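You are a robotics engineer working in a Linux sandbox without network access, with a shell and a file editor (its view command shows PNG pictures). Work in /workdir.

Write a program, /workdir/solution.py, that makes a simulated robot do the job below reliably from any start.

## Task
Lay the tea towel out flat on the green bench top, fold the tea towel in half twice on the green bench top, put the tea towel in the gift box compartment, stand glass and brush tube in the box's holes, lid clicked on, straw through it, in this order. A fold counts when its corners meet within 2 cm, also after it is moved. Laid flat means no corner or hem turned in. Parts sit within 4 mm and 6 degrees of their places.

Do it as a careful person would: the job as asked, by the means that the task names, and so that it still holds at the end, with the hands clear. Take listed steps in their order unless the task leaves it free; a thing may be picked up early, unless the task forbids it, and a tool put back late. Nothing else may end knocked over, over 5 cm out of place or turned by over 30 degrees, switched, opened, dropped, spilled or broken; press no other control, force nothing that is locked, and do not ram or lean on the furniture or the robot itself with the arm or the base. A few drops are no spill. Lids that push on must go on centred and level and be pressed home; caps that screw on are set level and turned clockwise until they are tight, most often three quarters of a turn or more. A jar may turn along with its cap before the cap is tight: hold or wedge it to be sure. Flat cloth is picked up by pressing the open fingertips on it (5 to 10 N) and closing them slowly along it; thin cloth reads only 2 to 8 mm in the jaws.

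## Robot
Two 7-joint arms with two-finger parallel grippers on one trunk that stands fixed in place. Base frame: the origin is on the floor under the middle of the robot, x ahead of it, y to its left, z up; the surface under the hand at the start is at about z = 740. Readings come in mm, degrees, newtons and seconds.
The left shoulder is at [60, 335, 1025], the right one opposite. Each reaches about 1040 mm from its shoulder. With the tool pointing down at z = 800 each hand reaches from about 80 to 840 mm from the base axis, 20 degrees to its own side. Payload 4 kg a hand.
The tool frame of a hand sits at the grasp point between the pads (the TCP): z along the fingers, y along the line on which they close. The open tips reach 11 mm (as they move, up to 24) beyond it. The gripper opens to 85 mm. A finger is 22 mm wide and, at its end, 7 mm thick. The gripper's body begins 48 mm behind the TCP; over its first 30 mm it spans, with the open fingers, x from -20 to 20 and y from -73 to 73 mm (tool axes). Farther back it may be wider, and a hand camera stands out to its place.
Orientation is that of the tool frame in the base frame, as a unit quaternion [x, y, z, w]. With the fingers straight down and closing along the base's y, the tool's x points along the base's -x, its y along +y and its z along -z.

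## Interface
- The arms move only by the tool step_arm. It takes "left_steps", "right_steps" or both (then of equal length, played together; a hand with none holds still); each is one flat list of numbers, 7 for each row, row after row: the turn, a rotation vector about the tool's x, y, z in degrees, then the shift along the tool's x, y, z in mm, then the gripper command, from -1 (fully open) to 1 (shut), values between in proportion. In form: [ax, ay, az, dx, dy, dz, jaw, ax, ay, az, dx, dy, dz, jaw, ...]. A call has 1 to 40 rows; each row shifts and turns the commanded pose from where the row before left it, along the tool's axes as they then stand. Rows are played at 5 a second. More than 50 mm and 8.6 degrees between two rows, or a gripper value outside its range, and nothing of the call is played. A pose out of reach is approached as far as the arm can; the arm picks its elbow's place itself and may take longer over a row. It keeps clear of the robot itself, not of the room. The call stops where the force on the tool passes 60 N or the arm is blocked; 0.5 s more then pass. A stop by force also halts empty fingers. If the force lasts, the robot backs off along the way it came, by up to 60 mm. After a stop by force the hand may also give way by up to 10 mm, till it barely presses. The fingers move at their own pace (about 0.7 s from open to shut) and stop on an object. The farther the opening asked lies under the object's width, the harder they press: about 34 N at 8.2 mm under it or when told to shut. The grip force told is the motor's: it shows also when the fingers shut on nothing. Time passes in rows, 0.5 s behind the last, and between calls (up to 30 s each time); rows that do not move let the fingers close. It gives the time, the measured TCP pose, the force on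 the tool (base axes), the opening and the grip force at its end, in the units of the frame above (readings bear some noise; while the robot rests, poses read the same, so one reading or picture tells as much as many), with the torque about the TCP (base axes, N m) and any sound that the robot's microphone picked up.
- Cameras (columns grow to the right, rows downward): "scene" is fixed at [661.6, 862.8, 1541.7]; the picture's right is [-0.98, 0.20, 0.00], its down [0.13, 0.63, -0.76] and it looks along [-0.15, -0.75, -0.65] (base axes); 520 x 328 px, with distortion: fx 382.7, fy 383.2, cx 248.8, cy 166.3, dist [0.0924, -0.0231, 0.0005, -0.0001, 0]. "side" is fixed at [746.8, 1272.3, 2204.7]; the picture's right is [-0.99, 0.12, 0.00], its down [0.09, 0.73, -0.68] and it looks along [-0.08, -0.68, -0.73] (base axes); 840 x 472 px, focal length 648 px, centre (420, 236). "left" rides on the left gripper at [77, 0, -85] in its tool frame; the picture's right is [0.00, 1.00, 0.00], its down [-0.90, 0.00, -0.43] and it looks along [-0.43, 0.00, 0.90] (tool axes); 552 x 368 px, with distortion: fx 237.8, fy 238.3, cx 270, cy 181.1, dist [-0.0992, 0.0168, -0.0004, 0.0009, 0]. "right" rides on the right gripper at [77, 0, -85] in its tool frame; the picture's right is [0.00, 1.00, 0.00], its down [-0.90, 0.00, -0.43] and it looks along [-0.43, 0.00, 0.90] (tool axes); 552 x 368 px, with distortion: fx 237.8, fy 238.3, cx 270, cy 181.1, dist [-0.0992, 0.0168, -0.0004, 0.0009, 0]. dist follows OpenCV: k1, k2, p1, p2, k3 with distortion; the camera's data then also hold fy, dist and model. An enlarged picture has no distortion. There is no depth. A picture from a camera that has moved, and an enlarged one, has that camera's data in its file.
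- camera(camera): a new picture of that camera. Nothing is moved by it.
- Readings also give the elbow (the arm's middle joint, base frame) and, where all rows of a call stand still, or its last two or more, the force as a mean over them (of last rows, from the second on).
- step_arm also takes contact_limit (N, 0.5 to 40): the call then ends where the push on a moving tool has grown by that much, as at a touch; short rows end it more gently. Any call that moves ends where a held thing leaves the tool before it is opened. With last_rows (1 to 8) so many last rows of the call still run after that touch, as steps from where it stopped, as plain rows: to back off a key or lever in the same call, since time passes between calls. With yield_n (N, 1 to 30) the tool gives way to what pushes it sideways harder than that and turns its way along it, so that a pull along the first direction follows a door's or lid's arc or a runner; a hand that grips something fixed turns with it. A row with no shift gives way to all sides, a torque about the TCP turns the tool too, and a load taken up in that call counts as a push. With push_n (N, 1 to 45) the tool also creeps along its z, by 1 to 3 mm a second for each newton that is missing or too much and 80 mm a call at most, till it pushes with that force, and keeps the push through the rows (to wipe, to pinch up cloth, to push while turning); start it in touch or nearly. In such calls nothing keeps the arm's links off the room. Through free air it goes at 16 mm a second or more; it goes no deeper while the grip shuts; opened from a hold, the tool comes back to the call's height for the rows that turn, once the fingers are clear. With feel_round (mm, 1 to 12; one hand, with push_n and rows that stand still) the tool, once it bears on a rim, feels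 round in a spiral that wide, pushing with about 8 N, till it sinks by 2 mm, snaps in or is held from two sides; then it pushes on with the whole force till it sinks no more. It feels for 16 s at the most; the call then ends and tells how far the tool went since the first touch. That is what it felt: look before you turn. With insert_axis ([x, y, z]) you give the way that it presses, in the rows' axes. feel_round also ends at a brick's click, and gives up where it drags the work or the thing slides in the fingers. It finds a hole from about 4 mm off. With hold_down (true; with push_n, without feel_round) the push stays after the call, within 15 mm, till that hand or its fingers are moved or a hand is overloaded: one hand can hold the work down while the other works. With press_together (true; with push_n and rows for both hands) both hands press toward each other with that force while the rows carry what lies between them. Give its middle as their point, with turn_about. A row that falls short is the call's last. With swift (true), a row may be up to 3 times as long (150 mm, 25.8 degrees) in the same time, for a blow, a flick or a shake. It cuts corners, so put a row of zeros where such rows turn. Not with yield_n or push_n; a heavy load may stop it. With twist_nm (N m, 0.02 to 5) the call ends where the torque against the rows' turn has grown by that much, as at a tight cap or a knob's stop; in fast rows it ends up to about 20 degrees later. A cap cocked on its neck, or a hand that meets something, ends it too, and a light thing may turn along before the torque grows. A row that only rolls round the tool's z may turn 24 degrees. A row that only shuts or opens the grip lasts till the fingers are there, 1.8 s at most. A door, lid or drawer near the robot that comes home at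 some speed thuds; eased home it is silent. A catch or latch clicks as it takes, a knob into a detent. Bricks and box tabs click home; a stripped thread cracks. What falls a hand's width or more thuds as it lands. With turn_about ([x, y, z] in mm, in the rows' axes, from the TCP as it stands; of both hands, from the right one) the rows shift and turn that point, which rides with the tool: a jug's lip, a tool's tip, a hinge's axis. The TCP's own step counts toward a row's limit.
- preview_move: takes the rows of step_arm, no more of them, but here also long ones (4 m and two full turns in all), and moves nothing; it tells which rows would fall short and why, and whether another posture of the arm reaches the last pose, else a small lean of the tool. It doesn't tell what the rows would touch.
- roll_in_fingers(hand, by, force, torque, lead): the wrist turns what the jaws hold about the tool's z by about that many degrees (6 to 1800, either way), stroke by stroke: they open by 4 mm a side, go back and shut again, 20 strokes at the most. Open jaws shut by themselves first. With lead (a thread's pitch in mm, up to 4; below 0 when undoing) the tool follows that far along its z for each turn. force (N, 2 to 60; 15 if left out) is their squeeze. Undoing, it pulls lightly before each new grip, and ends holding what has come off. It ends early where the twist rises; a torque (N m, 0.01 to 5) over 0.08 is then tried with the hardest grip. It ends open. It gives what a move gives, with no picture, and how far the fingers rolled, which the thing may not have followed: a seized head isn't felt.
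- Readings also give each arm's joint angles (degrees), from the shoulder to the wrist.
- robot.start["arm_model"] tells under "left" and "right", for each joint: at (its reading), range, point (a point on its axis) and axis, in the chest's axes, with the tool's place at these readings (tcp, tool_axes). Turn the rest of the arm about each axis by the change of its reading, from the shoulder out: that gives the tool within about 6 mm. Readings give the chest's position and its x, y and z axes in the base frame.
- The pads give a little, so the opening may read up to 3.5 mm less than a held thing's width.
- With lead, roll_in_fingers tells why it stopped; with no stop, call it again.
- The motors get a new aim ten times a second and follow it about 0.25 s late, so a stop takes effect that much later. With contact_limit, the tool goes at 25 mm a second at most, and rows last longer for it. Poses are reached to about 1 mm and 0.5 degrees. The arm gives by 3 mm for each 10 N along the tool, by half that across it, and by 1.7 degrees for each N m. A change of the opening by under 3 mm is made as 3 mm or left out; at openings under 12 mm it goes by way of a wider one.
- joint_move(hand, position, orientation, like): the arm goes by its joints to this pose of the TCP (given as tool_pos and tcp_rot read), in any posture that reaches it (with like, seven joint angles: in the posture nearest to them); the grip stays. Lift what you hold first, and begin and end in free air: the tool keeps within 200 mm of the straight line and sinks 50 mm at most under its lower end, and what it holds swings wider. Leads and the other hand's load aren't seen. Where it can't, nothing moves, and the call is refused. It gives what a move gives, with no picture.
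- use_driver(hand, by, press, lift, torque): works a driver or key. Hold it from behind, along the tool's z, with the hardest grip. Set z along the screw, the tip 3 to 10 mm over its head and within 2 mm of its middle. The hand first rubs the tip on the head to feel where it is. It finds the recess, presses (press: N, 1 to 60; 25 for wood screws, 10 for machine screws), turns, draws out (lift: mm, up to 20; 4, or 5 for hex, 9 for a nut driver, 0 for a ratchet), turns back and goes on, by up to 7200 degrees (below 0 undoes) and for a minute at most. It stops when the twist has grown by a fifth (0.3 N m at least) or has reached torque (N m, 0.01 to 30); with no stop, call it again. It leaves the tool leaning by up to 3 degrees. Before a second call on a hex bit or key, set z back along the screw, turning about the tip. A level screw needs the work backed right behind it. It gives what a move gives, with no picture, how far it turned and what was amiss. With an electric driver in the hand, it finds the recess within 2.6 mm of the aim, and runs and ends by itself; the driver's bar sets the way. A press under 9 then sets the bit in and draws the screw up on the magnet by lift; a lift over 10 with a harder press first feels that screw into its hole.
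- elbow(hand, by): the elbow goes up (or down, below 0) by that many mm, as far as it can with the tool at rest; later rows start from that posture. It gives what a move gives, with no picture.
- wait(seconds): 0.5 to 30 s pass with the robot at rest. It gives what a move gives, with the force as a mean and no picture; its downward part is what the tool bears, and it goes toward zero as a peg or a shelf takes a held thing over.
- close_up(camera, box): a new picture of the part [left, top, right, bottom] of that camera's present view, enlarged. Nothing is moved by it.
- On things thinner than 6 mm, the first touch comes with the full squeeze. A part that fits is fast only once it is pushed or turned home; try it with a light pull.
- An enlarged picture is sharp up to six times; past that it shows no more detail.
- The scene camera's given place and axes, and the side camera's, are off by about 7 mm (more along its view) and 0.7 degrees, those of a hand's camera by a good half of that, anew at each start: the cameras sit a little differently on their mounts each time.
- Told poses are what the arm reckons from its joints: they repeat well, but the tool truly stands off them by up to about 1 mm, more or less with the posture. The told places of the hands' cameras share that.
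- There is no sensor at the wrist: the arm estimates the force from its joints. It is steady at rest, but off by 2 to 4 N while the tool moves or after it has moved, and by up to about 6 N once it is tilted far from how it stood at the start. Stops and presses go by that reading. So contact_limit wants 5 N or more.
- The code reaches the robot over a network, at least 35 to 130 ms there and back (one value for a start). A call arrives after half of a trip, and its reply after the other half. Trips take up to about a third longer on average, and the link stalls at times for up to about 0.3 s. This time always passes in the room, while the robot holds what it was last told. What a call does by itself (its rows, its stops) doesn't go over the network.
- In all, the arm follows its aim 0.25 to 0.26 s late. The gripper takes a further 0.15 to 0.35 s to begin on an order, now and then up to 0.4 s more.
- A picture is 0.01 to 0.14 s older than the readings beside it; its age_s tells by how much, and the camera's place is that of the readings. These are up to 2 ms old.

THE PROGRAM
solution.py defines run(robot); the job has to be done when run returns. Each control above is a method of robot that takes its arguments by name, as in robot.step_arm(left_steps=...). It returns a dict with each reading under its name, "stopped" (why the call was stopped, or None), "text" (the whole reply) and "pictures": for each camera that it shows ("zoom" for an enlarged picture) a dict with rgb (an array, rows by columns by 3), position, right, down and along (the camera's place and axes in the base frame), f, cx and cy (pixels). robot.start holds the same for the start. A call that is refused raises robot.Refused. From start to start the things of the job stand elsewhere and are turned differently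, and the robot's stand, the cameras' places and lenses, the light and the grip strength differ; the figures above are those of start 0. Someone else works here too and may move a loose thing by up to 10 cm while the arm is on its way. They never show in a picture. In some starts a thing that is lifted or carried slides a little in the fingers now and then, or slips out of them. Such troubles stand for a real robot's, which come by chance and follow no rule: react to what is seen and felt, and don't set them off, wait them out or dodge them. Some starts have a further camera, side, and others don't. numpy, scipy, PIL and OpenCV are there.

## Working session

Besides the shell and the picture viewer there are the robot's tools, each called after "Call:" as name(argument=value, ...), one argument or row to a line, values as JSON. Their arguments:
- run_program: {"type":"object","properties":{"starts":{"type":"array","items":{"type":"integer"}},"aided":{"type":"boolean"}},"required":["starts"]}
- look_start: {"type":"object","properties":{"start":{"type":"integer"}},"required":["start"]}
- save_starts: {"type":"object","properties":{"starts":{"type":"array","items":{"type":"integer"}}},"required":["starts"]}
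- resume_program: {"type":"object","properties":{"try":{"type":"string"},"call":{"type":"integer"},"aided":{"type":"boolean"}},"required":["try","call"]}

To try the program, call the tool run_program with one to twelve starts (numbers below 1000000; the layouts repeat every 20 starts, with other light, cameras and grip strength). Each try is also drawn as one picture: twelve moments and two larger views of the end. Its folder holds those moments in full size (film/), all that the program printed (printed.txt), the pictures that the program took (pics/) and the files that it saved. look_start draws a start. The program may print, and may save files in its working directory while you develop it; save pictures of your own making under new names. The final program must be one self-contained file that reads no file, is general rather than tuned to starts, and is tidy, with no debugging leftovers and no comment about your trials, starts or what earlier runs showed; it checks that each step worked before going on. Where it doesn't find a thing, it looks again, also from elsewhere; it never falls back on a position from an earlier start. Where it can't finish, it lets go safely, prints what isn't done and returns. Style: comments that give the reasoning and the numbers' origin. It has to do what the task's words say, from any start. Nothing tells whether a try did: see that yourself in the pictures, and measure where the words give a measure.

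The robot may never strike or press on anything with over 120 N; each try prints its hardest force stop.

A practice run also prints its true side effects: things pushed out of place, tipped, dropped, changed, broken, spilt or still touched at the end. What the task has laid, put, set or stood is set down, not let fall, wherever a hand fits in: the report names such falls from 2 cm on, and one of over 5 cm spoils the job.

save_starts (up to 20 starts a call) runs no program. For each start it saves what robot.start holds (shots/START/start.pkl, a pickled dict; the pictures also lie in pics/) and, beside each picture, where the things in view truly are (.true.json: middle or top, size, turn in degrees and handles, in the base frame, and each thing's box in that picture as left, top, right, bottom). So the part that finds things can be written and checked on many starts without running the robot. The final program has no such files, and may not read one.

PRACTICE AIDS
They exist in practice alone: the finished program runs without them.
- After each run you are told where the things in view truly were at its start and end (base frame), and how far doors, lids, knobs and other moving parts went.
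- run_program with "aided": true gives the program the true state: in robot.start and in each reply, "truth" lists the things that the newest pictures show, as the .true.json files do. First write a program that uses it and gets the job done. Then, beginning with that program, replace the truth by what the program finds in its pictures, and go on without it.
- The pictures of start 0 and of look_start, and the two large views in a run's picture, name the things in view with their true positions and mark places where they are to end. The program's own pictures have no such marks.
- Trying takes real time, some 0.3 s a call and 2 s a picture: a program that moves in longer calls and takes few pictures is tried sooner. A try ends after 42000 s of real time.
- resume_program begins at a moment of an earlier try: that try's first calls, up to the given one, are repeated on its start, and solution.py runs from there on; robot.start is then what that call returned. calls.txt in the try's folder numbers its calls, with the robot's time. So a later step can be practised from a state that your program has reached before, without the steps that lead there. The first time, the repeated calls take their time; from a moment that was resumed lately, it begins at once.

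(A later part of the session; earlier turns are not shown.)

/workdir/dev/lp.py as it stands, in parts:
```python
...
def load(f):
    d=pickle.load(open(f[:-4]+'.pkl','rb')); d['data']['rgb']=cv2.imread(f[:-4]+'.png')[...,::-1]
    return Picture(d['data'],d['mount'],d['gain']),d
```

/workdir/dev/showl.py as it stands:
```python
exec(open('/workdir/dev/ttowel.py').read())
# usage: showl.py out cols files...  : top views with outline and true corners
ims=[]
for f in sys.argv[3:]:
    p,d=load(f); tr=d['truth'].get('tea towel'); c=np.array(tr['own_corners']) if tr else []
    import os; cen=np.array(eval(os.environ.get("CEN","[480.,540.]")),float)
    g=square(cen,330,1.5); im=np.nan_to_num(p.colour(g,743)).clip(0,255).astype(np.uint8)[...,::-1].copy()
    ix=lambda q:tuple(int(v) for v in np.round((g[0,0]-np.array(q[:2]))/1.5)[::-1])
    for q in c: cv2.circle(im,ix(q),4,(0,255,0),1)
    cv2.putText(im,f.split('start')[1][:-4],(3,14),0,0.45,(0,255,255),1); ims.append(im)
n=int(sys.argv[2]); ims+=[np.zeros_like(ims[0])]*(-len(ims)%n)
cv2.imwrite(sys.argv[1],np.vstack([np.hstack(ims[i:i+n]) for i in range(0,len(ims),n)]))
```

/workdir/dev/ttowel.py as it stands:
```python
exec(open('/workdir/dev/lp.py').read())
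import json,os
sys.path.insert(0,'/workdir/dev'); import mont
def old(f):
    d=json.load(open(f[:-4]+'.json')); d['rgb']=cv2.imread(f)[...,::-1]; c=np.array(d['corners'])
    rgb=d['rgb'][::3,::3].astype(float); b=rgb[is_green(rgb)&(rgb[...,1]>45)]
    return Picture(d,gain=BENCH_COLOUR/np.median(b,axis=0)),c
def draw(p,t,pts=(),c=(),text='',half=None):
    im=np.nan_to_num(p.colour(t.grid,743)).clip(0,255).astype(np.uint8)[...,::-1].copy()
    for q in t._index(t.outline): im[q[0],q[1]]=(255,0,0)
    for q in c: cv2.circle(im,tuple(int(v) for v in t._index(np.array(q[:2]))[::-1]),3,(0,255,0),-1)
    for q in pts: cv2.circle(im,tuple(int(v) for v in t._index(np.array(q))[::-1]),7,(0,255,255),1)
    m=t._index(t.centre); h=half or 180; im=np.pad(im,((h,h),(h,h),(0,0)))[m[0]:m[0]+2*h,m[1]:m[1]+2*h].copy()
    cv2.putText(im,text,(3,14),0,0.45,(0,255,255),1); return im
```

View /workdir/runs/029_start406/film.png

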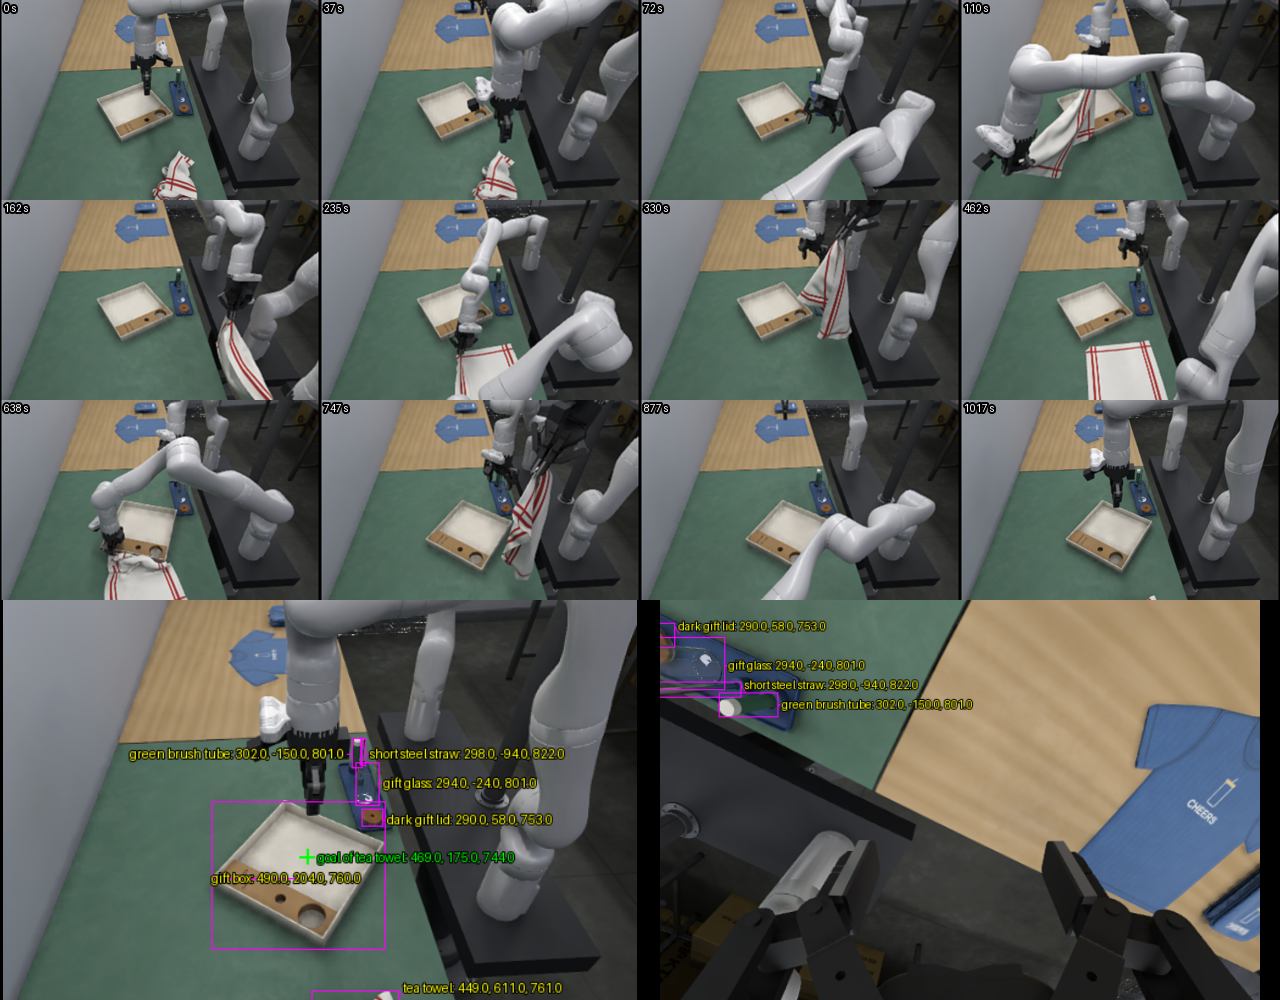

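```bash
cd /workdir; grep -A40 "^LOOK 29" runs/029_start406/log.txt | cut -c1-200; grep -H "^survey" runs/029_start4{06,10}/log.txt | cut -c14-170
```

```text
LOOK 29 state t 472.6 real 3151 ['whole', 1.03, [451.0, 477.0], 93, 447, 302]
     true [[315, 258, 746], [590, 283, 741], [589, 699, 741], [298, 689, 753]] open 1.0 top 753.0 sides [276, 416, 291, 431] diag 519 500
STATE 1.0 patches [254, 546, 562, 443] sides [277, 440, 294, 438] skew 2 ironed 1 0 None
  PINCH left OK [581.4, 282.5] yaw 123 W 58 lean [0.1, -0.1] F 7.6 w 1.5
  STOP stopped in row 11 (left hand): the held thing left the tool; the commanded pose is now the measured one
FAILED the towel slipped out of the fingers ['lay_flat', 'stretch', 'draw_out', 'lead']
  HOME left [-2.5, 14.7, -2.2, 79.3, 0.6, 86.0, 0.6]
  HOME right [-1.1, 14.7, -0.3, 79.4, 0.0, 86.0, 0.9]
survey box [581.1, 6.6] -63.4 tray [298.6, -47.4] -88.7 true [[581.0, 8.0, -64.0], [302.0, -43.0, -89.0]]
LOOK 34 state t 519.2 real 3307 ['whole', 0.69, [523.0, 374.0], 90, 350, 298]
     true [[559, 216, 741], [646, 228, 749], [672, 543, 741], [380, 545, 753]] open 0.67 top 795.0 sides [88, 316, 292, 374] diag 345 413
STATE 0.7 patches [132, 0, 537, 445] sides [293, 240, 294, 345] skew 86  0 0 None
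  SHORT [('left', array([661.5, 221.5, 787.7]), array([661., 223., 768., 103.,   0.,   0.,  58.]), [-1.5, 58.8, -25.4, 64.9, 23.9, 62.0, 52.8])]
  SHORT [('left', array([662.9, 221.5, 774.2]), array([661., 223., 789., 103.,   0.,   0.,   0.]), [-1.4, 58.5, -25.2, 68.5, 26.3, 57.1, 49.9])]
  PINCH left MISS [660.7, 222.9] yaw 103 W 58 lean [1.3, 0.3] F 43.0 w 37.2
  STOP stopped in row 11 (left hand): the held thing left the tool; the commanded pose is now the measured one
  PINCH left MISS [659.6, 227.8] yaw 103 W 66 lean [0.6, 0.1] F 14.6 w 39.2
  STOP stopped in row 6 (left hand): the held thing left the tool; the commanded pose is now the measured one
  PINCH left MISS [658.5, 232.7] yaw 103 W 74 lean [0.3, 0.2] F 12.0 w 38.5
FAILED the towel could not be pinched ['lay_flat', 'stretch', 'take']
  STOP stopped in row 1 (left hand): the held thing left the tool; the commanded pose is now the measured one
  HOME left [-2.9, 14.9, -2.8, 79.1, 0.6, 86.3, 0.4]
  HOME right [-1.4, 14.7, -0.8, 79.3, 0.2, 86.0, 0.6]
survey box [566.0, 37.7] -76.6 tray [300.0, -47.8] -89.2 true [[566.0, 39.0, -77.0], [302.0, -43.0, -89.0]]
LOOK 39 state t 577.3 real 3595 ['', 0.65, [529.0, 390.0], 93, 317, 297]
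     true [[578, 225, 740], [658, 324, 775], [670, 547, 741], [378, 537, 753]] open 0.64 top 791.0 sides [132, 225, 292, 370] diag 334 352
LOOK 40 state t 579.9 real 3601 ['whole', 0.65, [529.0, 389.0], 93, 317, 299]
     true [[578, 225, 740], [658, 324, 775], [670, 547, 741], [378, 537, 753]] open 0.64 top 791.0 sides [132, 225, 292, 370] diag 334 352
STATE 0.6 patches [607, 0, 596, 456] sides [268, 250, 295, 282] skew 55  0 0 None
  STOP stopped in row 2 (left hand): the force on the tool passed its limit at 60 N (the readings are from after the stop); the commanded pose is now the mea
FAILED stopped in row 2 (left hand): the force on the tool passed its limit at 60 N (the readings are from after the stop); the commanded pose is now the measured one ['lay_flat', 'stretch', 'take', '
  HOME left [-1.2, 14.6, -0.1, 79.5, -0.2, 85.8, 1.2]
  HOME right [-0.8, 14.7, 0.2, 79.5, -0.1, 85.9, 0.9]
survey box [565.6, 37.5] -76.4 tray [299.9, -47.1] -88.7 true [[566.0, 39.0, -77.0], [302.0, -43.0, -89.0]]
LOOK 45 state t 612.3 real 3696 ['', 0.65, [529.0, 390.0], 93, 317, 296]
     true [[579, 225, 740], [658, 324, 775], [670, 547, 741], [378, 537, 753]] open 0.64 top 791.0 sides [131, 225, 292, 371] diag 334 352
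LOOK 46 state t 614.9 real 3703 ['whole', 0.65, [528.0, 389.0], 93, 315, 299]
     true [[579, 225, 740], [658, 324, 775], [670, 547, 741], [378, 537, 753]] open 0.64 top 791.0 sides [131, 225, 292, 371] diag 334 352
STATE 0.6 patches [609, 0, 616, 459] sides [264, 253, 297, 280] skew 55  0 0 None
  STOP stopped in row 10 (left hand): the held thing left the tool; the commanded pose is now the measured one
  PINCH left MISS [663.5, 279.2] yaw 148 W 58 lean [0.1, -0.1] F 10.3 w 35.6
t406/log.txt:survey box [576.9, 6.1] -63.4 tray [297.2, -47.8] -89.2 true [[581.0, 8.0, -64.0]]
t406/log.txt:survey box [581.1, 6.6] -63.4 tray [298.6, -47.4] -88.7 true [[581.0, 8.0, -64.0], [302.0, -43.0, -89.0]]
t406/log.txt:survey box [566.0, 37.7] -76.6 tray [300.0, -47.8] -89.2 true [[566.0, 39.0, -77.0], [302.0, -43.0, -89.0]]
t406/log.txt:survey box [565.6, 37.5] -76.4 tray [299.9, -47.1] -88.7 true [[566.0, 39.0, -77.0], [302.0, -43.0, -89.0]]
t406/log.txt:survey box [466.5, 173.0] -126.1 tray [289.9, -46.3] -85.6 true [[469.0, 175.0, -126.0], [302.0, -43.0, -89.0]]
t406/log.txt:survey box [466.7, 172.9] -125.9 tray [291.9, -46.3] -85.8 true [[469.0, 175.0, -126.0], [295.0, -42.0, -86.0]]
t406/log.txt:survey box [466.7, 172.8] -126.0 tray [291.9, -46.3] -85.8 true [[469.0, 175.0, -126.0], [295.0, -42.0, -86.0]]
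t406/log.txt:survey box [466.6, 172.9] -126.0 tray [291.8, -46.2] -85.8 true [[469.0, 175.0, -126.0], [295.0, -42.0, -86.0]]
t406/log.txt:survey box [466.6, 173.0] -126.0 tray [291.1, -46.1] -85.9 true [[469.0, 175.0, -126.0], [295.0, -42.0, -86.0]]
t406/log.txt:survey box [466.7, 173.0] -126.0 tray [291.2, -46.3] -85.9 true [[469.0, 175.0, -126.0], [295.0, -42.0, -86.0]]
t410/log.txt:survey box [537.2, -185.1] -93.6 tray [299.8, -57.8] -88.1 true [[537.0, -181.0, -94.0]]
t410/log.txt:survey box [538.8, -180.3] -93.7 tray [301.4, -52.7] -88.0 true [[537.0, -181.0, -94.0], [303.0, -51.0, -88.0]]
t410/log.txt:survey box [538.7, -180.3] -93.6 tray [301.2, -52.1] -88.3 true [[537.0, -181.0, -94.0], [303.0, -51.0, -88.0]]
t410/log.txt:survey box [538.4, -181.1] -93.7 tray [302.2, -52.5] -88.0 true [[537.0, -181.0, -94.0], [303.0, -51.0, -88.0]]
t410/log.txt:survey box [537.9, -177.7] -93.8 tray [285.8, -82.2] -84.7 true [[537.0, -181.0, -94.0], [290.0, -84.0, -85.0]]
t410/log.txt:survey box [538.3, -180.4] -93.6 tray [287.5, -86.7] -84.3 true [[537.0, -181.0, -94.0], [290.0, -84.0, -85.0]]
```

```bash
cd /workdir; python3 - <<'EOF'
import pickle,glob
last=None
for f in sorted(glob.glob('runs/029_start410/s*.pkl'),key=lambda f:int(f.split('/s')[-1].split('_')[0])):
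    d=pickle.load(open(f,'rb')); T=d['truth']
    r={n:T[n]['centre'][:2] for n in('narrow parts tray','dark gift lid','gift glass') if n in T}
    if r and int(f.split('/s')[-1].split('_')[0])>55: print(f.split('/')[-1],round(d['t']),r)
EOF
grep -A32 "^LOOK 64" runs/029_start410/log.txt | cut -c1-190; ls runs/029_start410/film; grep -B3 -A3 SHORT runs/029_start4{05,10}/log.txt | cut -c18-220
```

```text
s56_state.pkl 798 {'narrow parts tray': [303.0, -51.0], 'dark gift lid': [300.0, 49.0], 'gift glass': [303.0, -33.0]}
s57_tail.pkl 823 {'narrow parts tray': [303.0, -51.0], 'dark gift lid': [300.0, 49.0], 'gift glass': [303.0, -33.0]}
s58_diag.pkl 841 {'narrow parts tray': [303.0, -51.0], 'dark gift lid': [300.0, 49.0], 'gift glass': [303.0, -33.0]}
s59_state.pkl 868 {'narrow parts tray': [303.0, -51.0], 'dark gift lid': [300.0, 49.0], 'gift glass': [303.0, -33.0]}
s60_survey.pkl 913 {'dark gift lid': [300.0, 49.0], 'gift glass': [303.0, -33.0]}
s61_insert.pkl 913 {'dark gift lid': [300.0, 49.0], 'gift glass': [303.0, -33.0]}
s62_survey.pkl 915 {'narrow parts tray': [303.0, -51.0], 'dark gift lid': [300.0, 49.0], 'gift glass': [303.0, -33.0]}
s63_box.pkl 918 {'narrow parts tray': [303.0, -51.0], 'dark gift lid': [300.0, 49.0], 'gift glass': [303.0, -33.0]}
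s64_state.pkl 922 {'narrow parts tray': [303.0, -51.0], 'dark gift lid': [300.0, 49.0], 'gift glass': [303.0, -33.0]}
s65_state.pkl 944 {'narrow parts tray': [290.0, -84.0], 'dark gift lid': [281.0, 16.0], 'gift glass': [288.0, -66.0]}
s66_fold1.pkl 967 {'narrow parts tray': [290.0, -84.0], 'dark gift lid': [281.0, 16.0], 'gift glass': [288.0, -66.0]}
s67_end.pkl 982 {'narrow parts tray': [290.0, -84.0], 'dark gift lid': [281.0, 16.0], 'gift glass': [288.0, -66.0]}
s68_end.pkl 994 {'narrow parts tray': [290.0, -84.0], 'dark gift lid': [281.0, 16.0], 'gift glass': [288.0, -66.0]}
s69_end.pkl 1004 {'narrow parts tray': [290.0, -84.0], 'dark gift lid': [281.0, 16.0], 'gift glass': [288.0, -66.0]}
s70_far.pkl 1019 {'narrow parts tray': [290.0, -84.0], 'dark gift lid': [281.0, 16.0], 'gift glass': [288.0, -66.0]}
s71_f2over.pkl 1023 {'narrow parts tray': [290.0, -84.0], 'dark gift lid': [281.0, 16.0], 'gift glass': [288.0, -66.0]}
s72_fold2.pkl 1031 {'narrow parts tray': [290.0, -84.0], 'dark gift lid': [281.0, 16.0], 'gift glass': [288.0, -66.0]}
s73_f2corner.pkl 1031 {'narrow parts tray': [290.0, -84.0], 'dark gift lid': [281.0, 16.0], 'gift glass': [288.0, -66.0]}
s74_end.pkl 1046 {'narrow parts tray': [290.0, -84.0], 'dark gift lid': [281.0, 16.0], 'gift glass': [288.0, -66.0]}
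s75_end.pkl 1059 {'narrow parts tray': [290.0, -84.0], 'dark gift lid': [281.0, 16.0], 'gift glass': [288.0, -66.0]}
s76_clamped.pkl 1068 {'narrow parts tray': [290.0, -84.0], 'dark gift lid': [281.0, 16.0], 'gift glass': [288.0, -66.0]}
s77_survey.pkl 1074 {'dark gift lid': [281.0, 16.0], 'gift glass': [288.0, -66.0]}
s78_insert.pkl 1074 {'dark gift lid': [281.0, 16.0], 'gift glass': [288.0, -66.0]}
s79_survey.pkl 1076 {'dark gift lid': [281.0, 16.0], 'gift glass': [288.0, -66.0]}
s80_hang.pkl 1089 {'dark gift lid': [281.0, 16.0], 'gift glass': [288.0, -66.0]}
s81_laid.pkl 1094 {'narrow parts tray': [290.0, -84.0], 'dark gift lid': [281.0, 16.0], 'gift glass': [288.0, -66.0]}
s82_box.pkl 1102 {'narrow parts tray': [290.0, -84.0], 'dark gift lid': [281.0, 16.0], 'gift glass': [288.0, -66.0]}
s83_boxcorner.pkl 1102 {'narrow parts tray': [290.0, -84.0], 'dark gift lid': [281.0, 16.0], 'gift glass': [288.0, -66.0]}
s84_survey.pkl 1104 {'dark gift lid': [281.0, 16.0], 'gift glass': [288.0, -66.0]}
s85_insert.pkl 1104 {'dark gift lid': [281.0, 16.0], 'gift glass': [288.0, -66.0]}
s86_survey.pkl 1106 {'dark gift lid': [281.0, 16.0], 'gift glass': [288.0, -66.0]}
s87_down.pkl 1109 {'narrow parts tray': [290.0, -84.0], 'dark gift lid': [281.0, 16.0], 'gift glass': [288.0, -66.0]}
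s88_over.pkl 1111 {'narrow parts tray': [290.0, -84.0], 'dark gift lid': [281.0, 16.0], 'gift glass': [288.0, -66.0]}
s89_place.pkl 1120 {'narrow parts tray': [290.0, -84.0], 'dark gift lid': [281.0, 16.0], 'gift glass': [441.0, 42.0]}
s90_hand.pkl 1120 {'narrow parts tray': [290.0, -84.0], 'dark gift lid': [281.0, 16.0], 'gift glass': [441.0, 42.0]}
s91_hand.pkl 1121 {'narrow parts tray': [290.0, -84.0], 'dark gift lid': [281.0, 16.0], 'gift glass': [452.0, -30.0]}
s92_down.pkl 1128 {'narrow parts tray': [290.0, -84.0], 'dark gift lid': [281.0, 16.0], 'gift glass': [453.0, -28.0]}
s93_down.pkl 1131 {'narrow parts tray': [290.0, -84.0], 'dark gift lid': [281.0, 16.0], 'gift glass': [453.0, -28.0]}
s94_over.pkl 1132 {'narrow parts tray': [290.0, -84.0], 'dark gift lid': [281.0, 16.0], 'gift glass': [453.0, -28.0]}
s95_place.pkl 1142 {'narrow parts tray': [290.0, -84.0], 'dark gift lid': [281.0, 16.0], 'gift glass': [453.0, -28.0]}
s96_hand.pkl 1142 {'narrow parts tray': [290.0, -84.0], 'dark gift lid': [281.0, 16.0], 'gift glass': [453.0, -28.0]}
s97_hand.pkl 1144 {'narrow parts tray': [290.0, -84.0], 'dark gift lid': [281.0, 16.0], 'gift glass': [453.0, -28.0]}
s98_down.pkl 1151 {'narrow parts tray': [290.0, -84.0], 'dark gift lid': [281.0, 16.0], 'gift glass': [453.0, -28.0]}
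s99_down.pkl 1153 {'narrow parts tray': [290.0, -84.0], 'dark gift lid': [281.0, 16.0], 'gift glass': [453.0, -28.0]}
s100_over.pkl 1155 {'narrow parts tray': [290.0, -84.0], 'dark gift lid': [281.0, 16.0], 'gift glass': [453.0, -28.0]}
s101_place.pkl 1163 {'narrow parts tray': [290.0, -84.0], 'dark gift lid': [442.0, 32.0], 'gift glass': [453.0, -28.0]}
s102_hand.pkl 1163 {'narrow parts tray': [290.0, -84.0], 'dark gift lid': [442.0, 32.0], 'gift glass': [453.0, -28.0]}
s103_hand.pkl 1164 {'narrow parts tray': [290.0, -84.0], 'dark gift lid': [452.0, -29.0], 'gift glass': [453.0, -28.0]}
s104_down.pkl 1170 {'narrow parts tray': [290.0, -84.0], 'dark gift lid': [453.0, -28.0], 'gift glass': [453.0, -28.0]}
s105_down.pkl 1181 {'narrow parts tray': [290.0, -84.0], 'dark gift lid': [453.0, -28.0], 'gift glass': [453.0, -28.0]}
s106_down.pkl 1183 {'narrow parts tray': [290.0, -84.0], 'dark gift lid': [453.0, -28.0], 'gift glass': [453.0, -28.0]}
s107_over.pkl 1184 {'narrow parts tray': [290.0, -84.0], 'dark gift lid': [453.0, -28.0], 'gift glass': [453.0, -28.0]}
s108_place.pkl 1192 {'narrow parts tray': [290.0, -84.0], 'dark gift lid': [453.0, -28.0], 'gift glass': [453.0, -28.0]}
s109_hand.pkl 1192 {'narrow parts tray': [290.0, -84.0], 'dark gift lid': [453.0, -28.0], 'gift glass': [453.0, -28.0]}
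s110_hand.pkl 1194 {'narrow parts tray': [290.0, -84.0], 'dark gift lid': [453.0, -28.0], 'gift glass': [453.0, -28.0]}
s111_straw.pkl 1205 {'narrow parts tray': [290.0, -84.0], 'dark gift lid': [453.0, -28.0], 'gift glass': [453.0, -28.0]}
s112_final.pkl 1208 {'narrow parts tray': [290.0, -84.0], 'dark gift lid': [453.0, -28.0], 'gift glass': [453.0, -28.0]}
LOOK 64 state t 922.3 real 7175 ['whole', 1.01, [431.0, 319.0], 99, 438, 300]
     true [[546, 549, 745], [265, 512, 741], [326, 91, 752], [586, 148, 754]] open 0.98 top 754.0 sides [283, 425, 266, 403] diag 508 485
STATE 1.0 patches [380, 436, 317, 447] sides [286, 433, 285, 410] skew -20  0 0 None
LOOK 65 state t 944.4 real 7273 ['whole', 1.02, [424.0, 305.0], 97, 449, 298]
     true [[543, 541, 744], [256, 501, 741], [309, 70, 747], [581, 125, 761]] open 0.98 top 761.0 sides [289, 434, 277, 418] diag 525 497
STATE 1.0 patches [537, 418, 375, 542] sides [284, 438, 291, 433] skew -19 ironed 0 0 None
  PINCH right OK [447.6, 109.8] yaw -81 W 46 lean [0.3, 0.0] F 5.6 w 2.9
  PINCH left OK [401.1, 498.9] yaw 279 W 46 lean [0.2, -0.1] F 8.5 w 2.9
LOOK 66 fold1 t 967.3 real 7439 ['whole', 0.53, [385.0, 408.0], 90, 448, 154]
     true [[317, 628, 747], [318, 625, 748], [317, 192, 750], [316, 191, 741]] open 0.52 top 760.0 sides [3, 433, 9, 437] diag 436 434
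FOLD1 448 154 [440, 138, 446, 147] patches [456, 531] [[-1.0, -1.0, -9.0], [1.0, -3.0, 1.0]]
  slide [[[385.0, 408.0, 180.0], [516.0, 620.0, 90.0]]] F [np.float64(4.6)] [[-1.8, -1.3, 5.2]]
LOOK 67 end t 982.2 real 7502 ['whole', 0.52, [512.0, 619.0], 5, 439, 155]
     true [[718, 707, 747], [716, 706, 748], [293, 671, 750], [293, 673, 741]] open 0.51 top 753.0 sides [2, 424, 9, 426] diag 426 424
  end [[310.0, 528.0], [288.0, 668.0]] along 5.8
  slide [[[353.0, 604.0, 186.0], [300.0, 640.0, 180.0]]] F [np.float64(4.5)] [[0.4, -0.3, 5.2]]
LOOK 68 end t 993.5 real 7547 ['whole', 0.53, [467.0, 639.0], 179, 447, 154]
     true [[686, 706, 747], [683, 705, 748], [250, 713, 749], [249, 715, 741]] open 0.52 top 753.0 sides [3, 433, 8, 437] diag 436 434
  end [[250.0, 570.0], [247.0, 714.0]] along 0.0
  slide [[[304.0, 642.0, 180.0], [256.0, 640.0, 180.0]]] F [np.float64(4.5)] [[-0.3, -1.0, 4.2]]
LOOK 69 end t 1004.5 real 7587 ['whole', 0.52, [423.0, 638.0], 179, 440, 152]
     true [[640, 706, 747], [637, 705, 748], [203, 710, 738], [217, 709, 723]] open 0.51 top 753.0 sides [3, 434, 20, 423] diag 437 420
  end [[210.0, 576.0], [206.0, 709.0]] along 0.0
  CLAMP 3.2 [-1.0, -2.0, 2.6] [-141, 71, -41, 123, -28, 22, 53]
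  far [451.0, 707.0] 451.0 goal [434.0, 642.5] [[449, 708, 747], [446, 707, 748], [347, 703, 861], [292, 696, 860]]
     over 46 [434.2, 643.1, 756.0] [[450, 708, 746], [447, 709, 747], [458, 705, 754], [425, 694, 778]] [-27, 76, -2, 40, 21, 105, -65]
LOOK 72 fold2 t 1030.6 real 7835 ['whole', 0.26, [349.0, 639.0], 180, 224, 153]
     true [[450, 709, 741], [448, 710, 742], [458, 707, 742], [446, 696, 766]] open 0.27 top 766.0 sides [2, 10, 29, 28] diag 8 27
FOLD2 223 153 patch 616 ['max', 29, 'xy', 16, [[0, 4, 1], [-2, 4, 2], [8, 2, 2], [-4, -10, 26]]]
  slide [[[349.0, 639.0, 117.0], [380.0, 640.0, 263.0]]] F [np.float64(7.6)] [[-2.3, 0.1, 7.3]]
LOOK 74 end t 1045.8 real 7973 ['whole', 0.27, [382.0, 641.0], 144, 224, 156]
     true [[259, 643, 741], [260, 641, 742], [253, 649, 742], [269, 650, 766]] open 0.27 top 766.0 sides [2, 10, 28, 27] diag 8 27
STACK [254. 646.] -35 223 155 ['max', 29, 'xy', 16, [[-1, -3, 1], [0, -5, 2], [-7, 3, 2], [9, 4, 26]]]
00_0s.png
01_39s.png
02_82s.png
03_142s.png
04_202s.png
05_288s.png
06_413s.png
07_569s.png
08_745s.png
09_922s.png
10_1079s.png
11_1208s.png
/log.txt-STATE 1.0 patches [573, 483, 465, 396] sides [295, 435, 289, 430] skew 8  0 0 0
/log.txt-  TEXT left hand out of reach, approached as far as the arm can: row 40 (row 40: joint 1 at its end (1 is at the shoulder); short by 15.0 mm and 3.0 degrees)
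/log.txt-  TEXT left hand out of reach, approached as far as the arm can: row 1 (row 1: joint 1 at its end (1 is at the shoulder); short by 34.0 mm and 7.0 degrees)
/log.txt:  SHORT [('left', array([313.1, 569.8, 810.1]), array([592., 670., 809., 134.,   0.,   0.,   0.]), [-175.3, -67.1, -88.4, 121.6, -68.9, 78.5, 81.5])]
/log.txt-FAILED the arm does not reach its aim ['lay_flat', 'iron', 'move']
/log.txt-  HOME left [-2.0, 14.7, -1.4, 79.4, 0.2, 85.8, 0.5]
/log.txt-  HOME right [-1.0, 14.7, 0.0, 79.3, -0.2, 86.0, 1.0]

/log.txt-     true [[552, 609, 756], [270, 579, 741], [336, 148, 749], [577, 225, 755]] open 0.93 top 758.0 sides [283, 436, 253, 384] diag 509 468
/log.txt-STATE 1.0 patches [351, 445, 391, 272] sides [271, 439, 287, 395] skew -41  0 0 3
/log.txt-  TEXT left hand out of reach, approached as far as the arm can: row 5 (row 5: joint 1 at its end (1 is at the shoulder); short by 17.0 mm and 0.0 degrees)
/log.txt:  SHORT [('left', array([298.7, 549.8, 766.7]), array([567., 637., 809., 143.,   0.,   0.,   0.]), [-175.4, -78.5, -85.5, 128.3, -78.5, 85.9, 71.0])]
/log.txt-FAILED the arm does not reach its aim ['lay_flat', 'iron', 'move']
/log.txt-  HOME left [-1.7, 14.7, -1.1, 79.4, 0.2, 86.0, 0.8]
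/log.txt-  HOME right [-1.4, 14.8, -0.8, 79.3, 0.2, 86.0, 0.4]
```

```bash
cd /workdir; cat dev/showc.py; R=runs/029_start; python3 dev/showc.py /tmp/a.png 6 70 ${R}403/s{14,15,18,21,24,27}_state.png:fl ${R}403/s{14,15,18,21,24,27}_state.png:fr ${R}406/s{26,27,28,29}_state.png:fr ${R}413/s{14,15}_state.png:fr ${R}403/s30_state.png:{fr,fl} ${R}406/s16_state.png:{fr,fl} ${R}406/s17_state.png:{fr,fl}
```

```text
exec(open('/workdir/dev/ttowel.py').read())
# usage: showc.py out cols half  file:cornerrule ... (rule: fl fr nl nr)
ims=[]; half=float(sys.argv[3])
for a in sys.argv[4:]:
    f,rule=a.split(':'); p,d=load(f); c=np.array(d['truth']['tea towel']['own_corners'])
    w=np.array([1 if rule[0]=='f' else -1, 1 if rule[1]=='l' else -1]); k=c[np.argmax(c[:,:2]@w)]
    g=square(k[:2]-w*half*0.4,half,half/150); im=np.nan_to_num(p.colour(g,743)).clip(0,255).astype(np.uint8)[...,::-1].copy()
    ix=lambda q:tuple(int(v) for v in np.round((g[0,0]-np.array(q[:2]))/(half/150))[::-1])
    cv2.circle(im,ix(p.place(p.pixel(k[:2],k[2]),743)),4,(0,255,0),1)
    cv2.putText(im,f.split('start')[1][:-4]+' z%d'%(k[2]-740),(3,14),0,0.45,(0,255,255),1); ims.append(im)
n=int(sys.argv[2]); ims+=[np.zeros_like(ims[0])]*(-len(ims)%n)
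cv2.imwrite(sys.argv[1],np.vstack([np.hstack(ims[i:i+n]) for i in range(0,len(ims),n)]))
```

View /tmp/a.png

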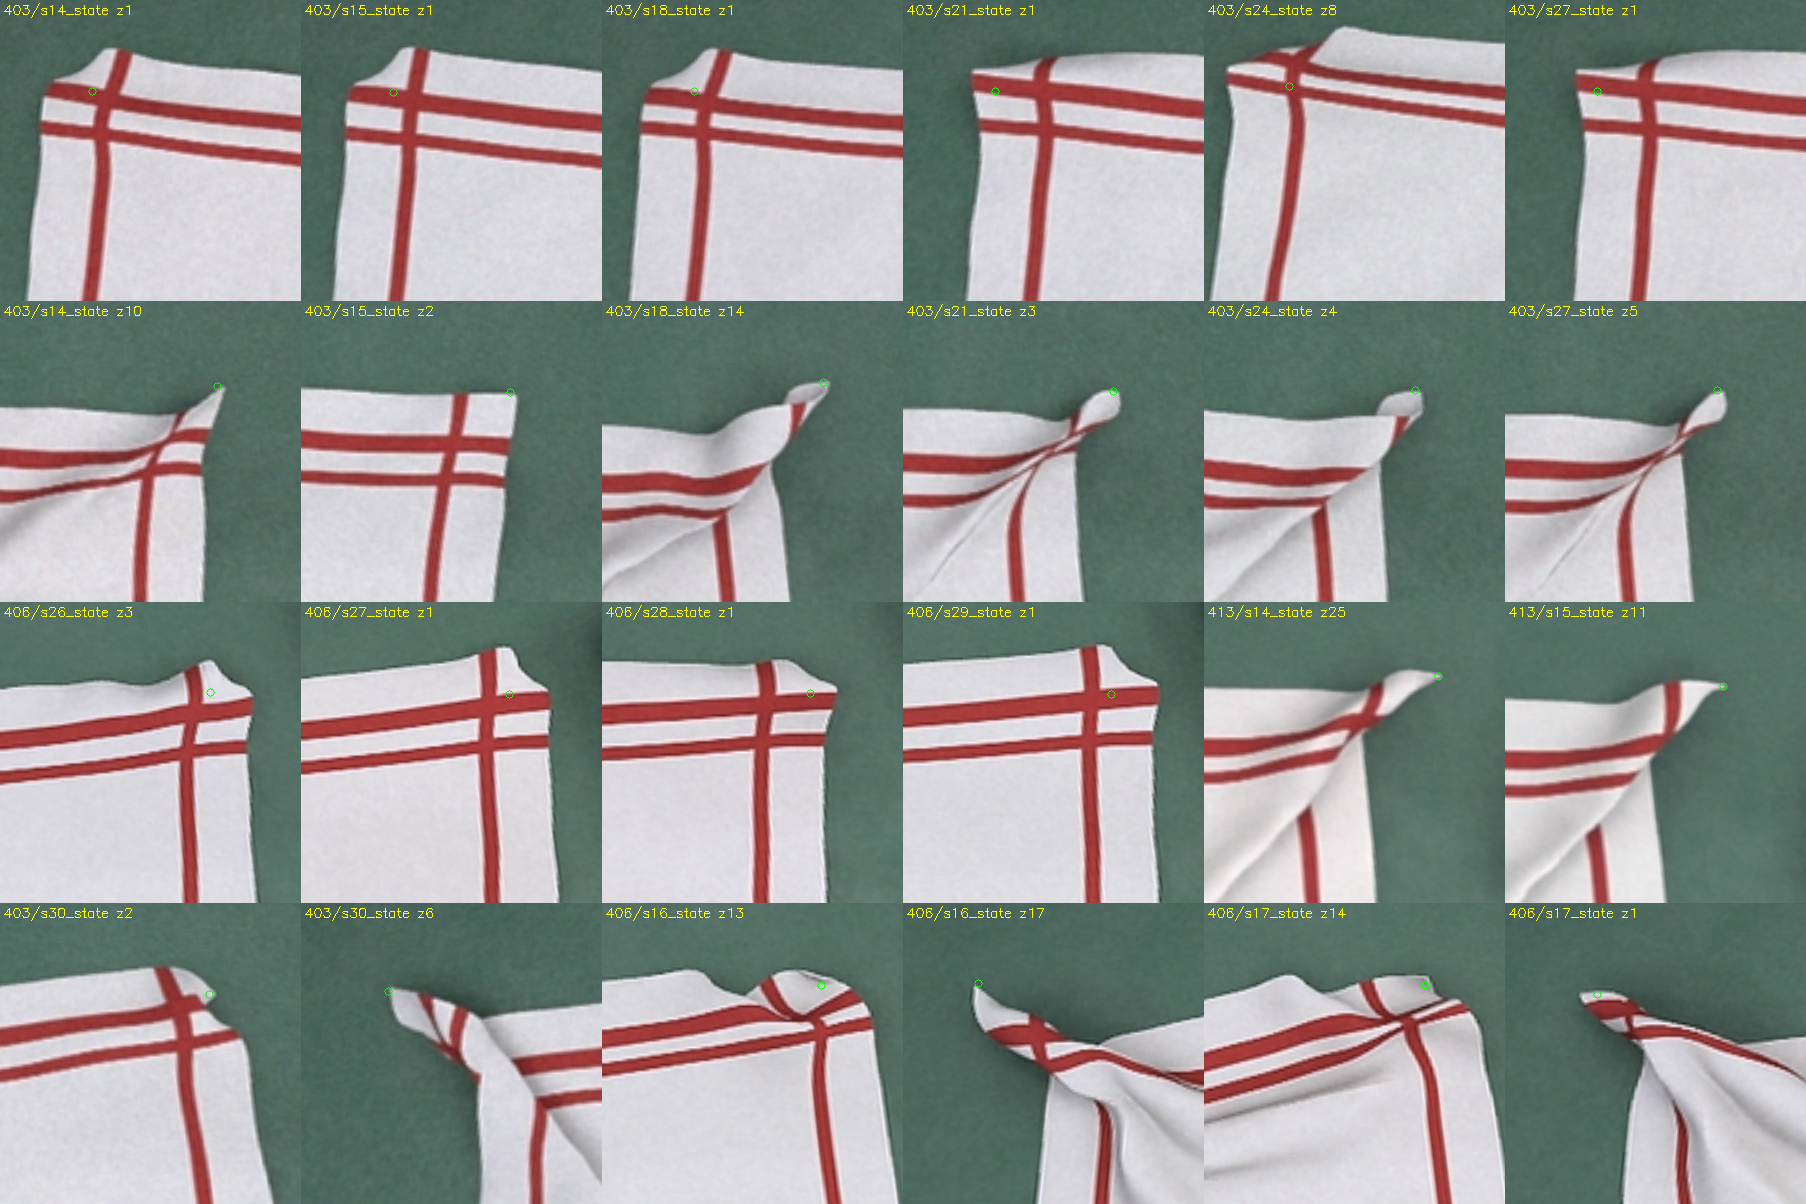

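```bash
cd /workdir; sed -n 1,4p runs/029_start403/calls.txt | cut -c1-200; awk 'NR>40 && NR<100' runs/029_start403/calls.txt | cut -c1-90 | paste - - | column -t -s$'\t' | cut -c1-190; grep -E "^(LOOK|edge)" runs/029_start403/log.txt | head -12 | cut -c1-60; grep -h -A3 -E "^THIRD" runs/029_start403/log.txt | grep -E "THIRD|PINCH" | cut -c1-120
```

```text
1 5.2 s step_arm
2 5.2 s camera
3 5.3 s close_up
4 7.0 s step_arm
edge 225.5 y0 303.4
LOOK 11 state t 40.7 real 126 ['whole', 0.25, [378.0, 388.0]
LOOK 12 tail t 59.0 real 304 ['', 0.35, [528.0, 532.0], 115,
LOOK 13 diag t 85.2 real 594 ['', 0.57, [464.0, 516.0], 63, 
LOOK 14 state t 109.2 real 869 ['whole', 0.97, [440.0, 533.0
LOOK 15 state t 131.0 real 965 ['whole', 1.02, [449.0, 535.0
LOOK 16 tail t 151.8 real 1144 ['', 0.2, [523.0, 510.0], 60,
LOOK 17 diag t 172.4 real 1370 ['', 0.56, [477.0, 486.0], 58
LOOK 18 state t 196.4 real 1563 ['whole', 0.93, [449.0, 535.
LOOK 19 tail t 216.9 real 1678 ['', 0.29, [507.0, 497.0], 60
LOOK 20 diag t 235.4 real 1816 ['', 0.55, [482.0, 492.0], 59
LOOK 21 state t 258.4 real 1987 ['whole', 0.95, [427.0, 529.
THIRD [592.0, 523.4] 384 [-15.0, -7.4]
  PINCH left OK [562.0, 528.9] yaw 211 W 52 lean [-1.3, 1.6] F 5.8 w 2.4
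THIRD [592.0, 494.9] 372 [-17.0, -3.9]
  PINCH left OK [562.4, 502.3] yaw 207 W 52 lean [-1.0, 1.5] F 5.2 w 2.4
THIRD [617.5, 481.4] 389 [0.5, 2.6]
  PINCH left OK [588.5, 490.7] yaw 203 W 52 lean [-0.8, 1.8] F 5.1 w 2.4
THIRD [599.5, 514.4] 387 [-19.5, 4.6]
  PINCH left OK [569.7, 520.8] yaw 209 W 52 lean [-1.0, 2.0] F 5.2 w 3.1
THIRD [623.5, 478.4] 392 [0.5, 2.6]
  PINCH left OK [594.6, 488.0] yaw 203 W 52 lean [-0.6, 1.9] F 7.1 w 2.4
THIRD [497.5, 326.9] 401 [-1.5, 13.1]
  PINCH left OK [496.2, 727.5] yaw 240 W 58 lean [0.0, 0.0] F 3.8 w 2.1
  PINCH right OK [477.4, 349.8] yaw -90 W 52 lean [-2.3, 16.7] F 6.1 w 2.4
THIRD [493.0, 326.9] 400 [2.0, 11.1]
  PINCH left OK [491.9, 726.8] yaw 237 W 58 lean [0.0, 0.0] F 3.3 w 2.8
  PINCH right OK [472.9, 349.8] yaw -90 W 52 lean [-2.1, 16.3] F 2.9 w 2.4
THIRD [599.5, 508.4] 383 [-14.5, -4.4]
  PINCH left MISS [569.8, 515.2] yaw 208 W 52 lean [-1.2, 1.5] F 6.6 w 0.0
  PINCH left OK [567.9, 518.7] yaw 208 W 60 lean [-0.9, 2.1] F 5.7 w 2.8
THIRD [601.0, 515.9] 390 [-33.0, -18.9]
  PINCH left OK [571.2, 522.3] yaw 209 W 52 lean [-0.7, 1.8] F 8.1 w 2.4
THIRD [623.5, 484.4] 395 [0.5, 2.6]
  PINCH left OK [594.4, 493.6] yaw 203 W 52 lean [-0.9, 1.6] F 6.6 w 2.4
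THIRD [590.5, 523.4] 386 [-33.5, -15.4]
  PINCH left OK [560.5, 528.9] yaw 211 W 52 lean [-0.9, 1.8] F 6.7 w 2.4bash: column: command not found
```

```bash
cd /workdir; CEN="[480.,520.]" python3 dev/showl.py /tmp/a.png 4 runs/029_start403/s{13,17,20,23,26,29,32,46}_diag.png; for r in 027 029; do for f in runs/${r}_start*/log.txt; do grep -E "^(THIRD|SLANT|STATE)" $f | awk -v n=$(basename $(dirname $f)) '/^SLANT/{s=$2} /^THIRD/{t=$0; sub(/^THIRD \[[^]]*\] /,"",t); p=1; next} /^STATE/&&p{p=0; sub(/STATE /,""); sub(/ skew.*/,""); print n,s,t,"->",$0}'; done; done | sed 's/_start/ /; s/patches//; s/sides//' | grep ^029
```

```text
029 402 -0.2 383 [-1.0, 2.7] -> 1.0  [398, 423, 540, 128]  [292, 435, 282, 423]
029 403 -0.5 384 [-15.0, -7.4] -> 1.0  [182, 522, 481, 220]  [288, 433, 276, 418]
029 403 -0.2 372 [-17.0, -3.9] -> 0.9  [0, 490, 443, 229]  [276, 433, 275, 412]
029 403 -0.4 389 [0.5, 2.6] -> 1.0  [216, 555, 542, 103]  [273, 433, 279, 429]
029 403 -0.3 387 [-19.5, 4.6] -> 0.9  [0, 495, 441, 137]  [282, 435, 261, 420]
029 403 -0.4 392 [0.5, 2.6] -> 1.0  [180, 535, 551, 92]  [274, 435, 277, 427]
029 403 0.5 401 [-1.5, 13.1] -> 0.9  [153, 578, 351, 252]  [278, 429, 252, 401]
029 403 0.3 400 [2.0, 11.1] -> 0.9  [344, 497, 202, 103]  [279, 417, 280, 405]
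029 403 -0.3 383 [-14.5, -4.4] -> 0.9  [234, 0, 553, 139]  [277, 400, 275, 417]
029 403 -0.3 390 [-33.0, -18.9] -> 0.9  [297, 456, 443, 0]  [283, 437, 231, 426]
029 403 -0.4 395 [0.5, 2.6] -> 1.0  [330, 558, 569, 135]  [288, 435, 276, 432]
029 404 0.5 411 [1.5, 9.8] -> 0.9  [330, 573, 479, 213]  [270, 433, 291, 393]
029 404 -0.4 392 [1.0, 1.8] -> 1.0  [353, 589, 495, 402]  [282, 437, 294, 432]
029 405 0.3 409 [0.5, 19.8] -> 0.9  [213, 558, 495, 0]  [273, 433, 277, 414]
029 405 -0.3 391 [-2.0, -1.7] -> 1.0  [573, 483, 465, 396]  [295, 435, 289, 430]
029 406 0.3 416 [-2.0, 15.7] -> 0.9  [382, 459, 461, 243]  [272, 436, 270, 412]
029 406 0.4 414 [-2.5, 15.2] -> 1.0  [384, 456, 470, 303]  [276, 433, 259, 428]
029 406 -0.3 378 [-0.5, 0.2] -> 1.0  [258, 542, 515, 423]  [279, 440, 289, 421]
029 408 -0.4 389 [-1.5, 1.3] -> 1.0  [513, 549, 600, 378]  [285, 435, 293, 421]
029 408 0.0 359 [-3.0, -0.7] -> 0.9  [389, 436, 470, 486]  [262, 433, 293, 407]
029 408 -0.4 388 [-2.5, 0.3] -> 1.0  [234, 569, 526, 101]  [280, 438, 279, 426]
029 410 -0.2 378 [-16.5, -6.0] -> 1.0  [222, 382, 481, 209]  [294, 430, 274, 405]
029 410 -0.4 393 [-1.5, 0.0] -> 1.0  [141, 454, 486, 438]  [280, 435, 289, 429]
029 410 0.5 399 [-2.0, 10.5] -> 0.7  [362, 549, 0, 735]  [289, 379, 186, 406]
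029 410 0.2 410 [-2.0, 27.5] -> 0.9  [0, 474, 333, 99]  [265, 436, 266, 409]
029 410 -0.5 400 [-1.5, 1.5] -> 1.0  [164, 553, 580, 303]  [274, 439, 291, 430]
029 410 0.2 410 [0.0, 20.0] -> 1.0  [351, 445, 391, 272]  [271, 439, 287, 395]
029 413 -0.4 388 [-3.5, 0.2] -> 0.9  [265, 483, 465, 465]  [266, 433, 293, 430]
029 413 -0.4 393 [-16.5, -12.3] -> 1.0  [153, 562, 519, 225]  [292, 435, 269, 427]
029 413 0.3 415 [6.0, 19.7] -> 0.6  [135, 461, 0, 256]  [266, 420, 110, 414]
029 413 0.4 403 [4.0, 22.7] -> 0.9  [252, 533, 15, 20]  [275, 430, 255, 417]
029 413 -0.4 386 [-2.5, -0.8] -> 1.0  [479, 447, 407, 290]  [284, 436, 283, 422]
029 413 -0.3 384 [-1.0, -1.3] -> 1.0  [355, 519, 501, 308]  [280, 438, 286, 415]
029 415 -0.2 392 [1.0, 0.8] -> 1.0  [297, 504, 463, 427]  [288, 436, 284, 420]
029 417 -0.6 403 [-0.5, -0.6] -> 1.0  [294, 535, 526, 339]  [274, 436, 288, 427]
029 418 -0.4 381 [-3.5, -0.8] -> 1.0  [0, 558, 585, 420]  [295, 435, 291, 417]
029 419 -0.3 385 [-3.0, 2.7] -> 0.9  [0, 481, 441, 252]  [277, 435, 287, 409]
029 419 -0.3 380 [-35.0, -13.8] -> 1.0  [0, 501, 558, 213]  [297, 438, 264, 412]
029 419 -0.4 394 [0.5, 3.2] -> 1.0  [247, 418, 438, 123]  [290, 436, 280, 438]
```

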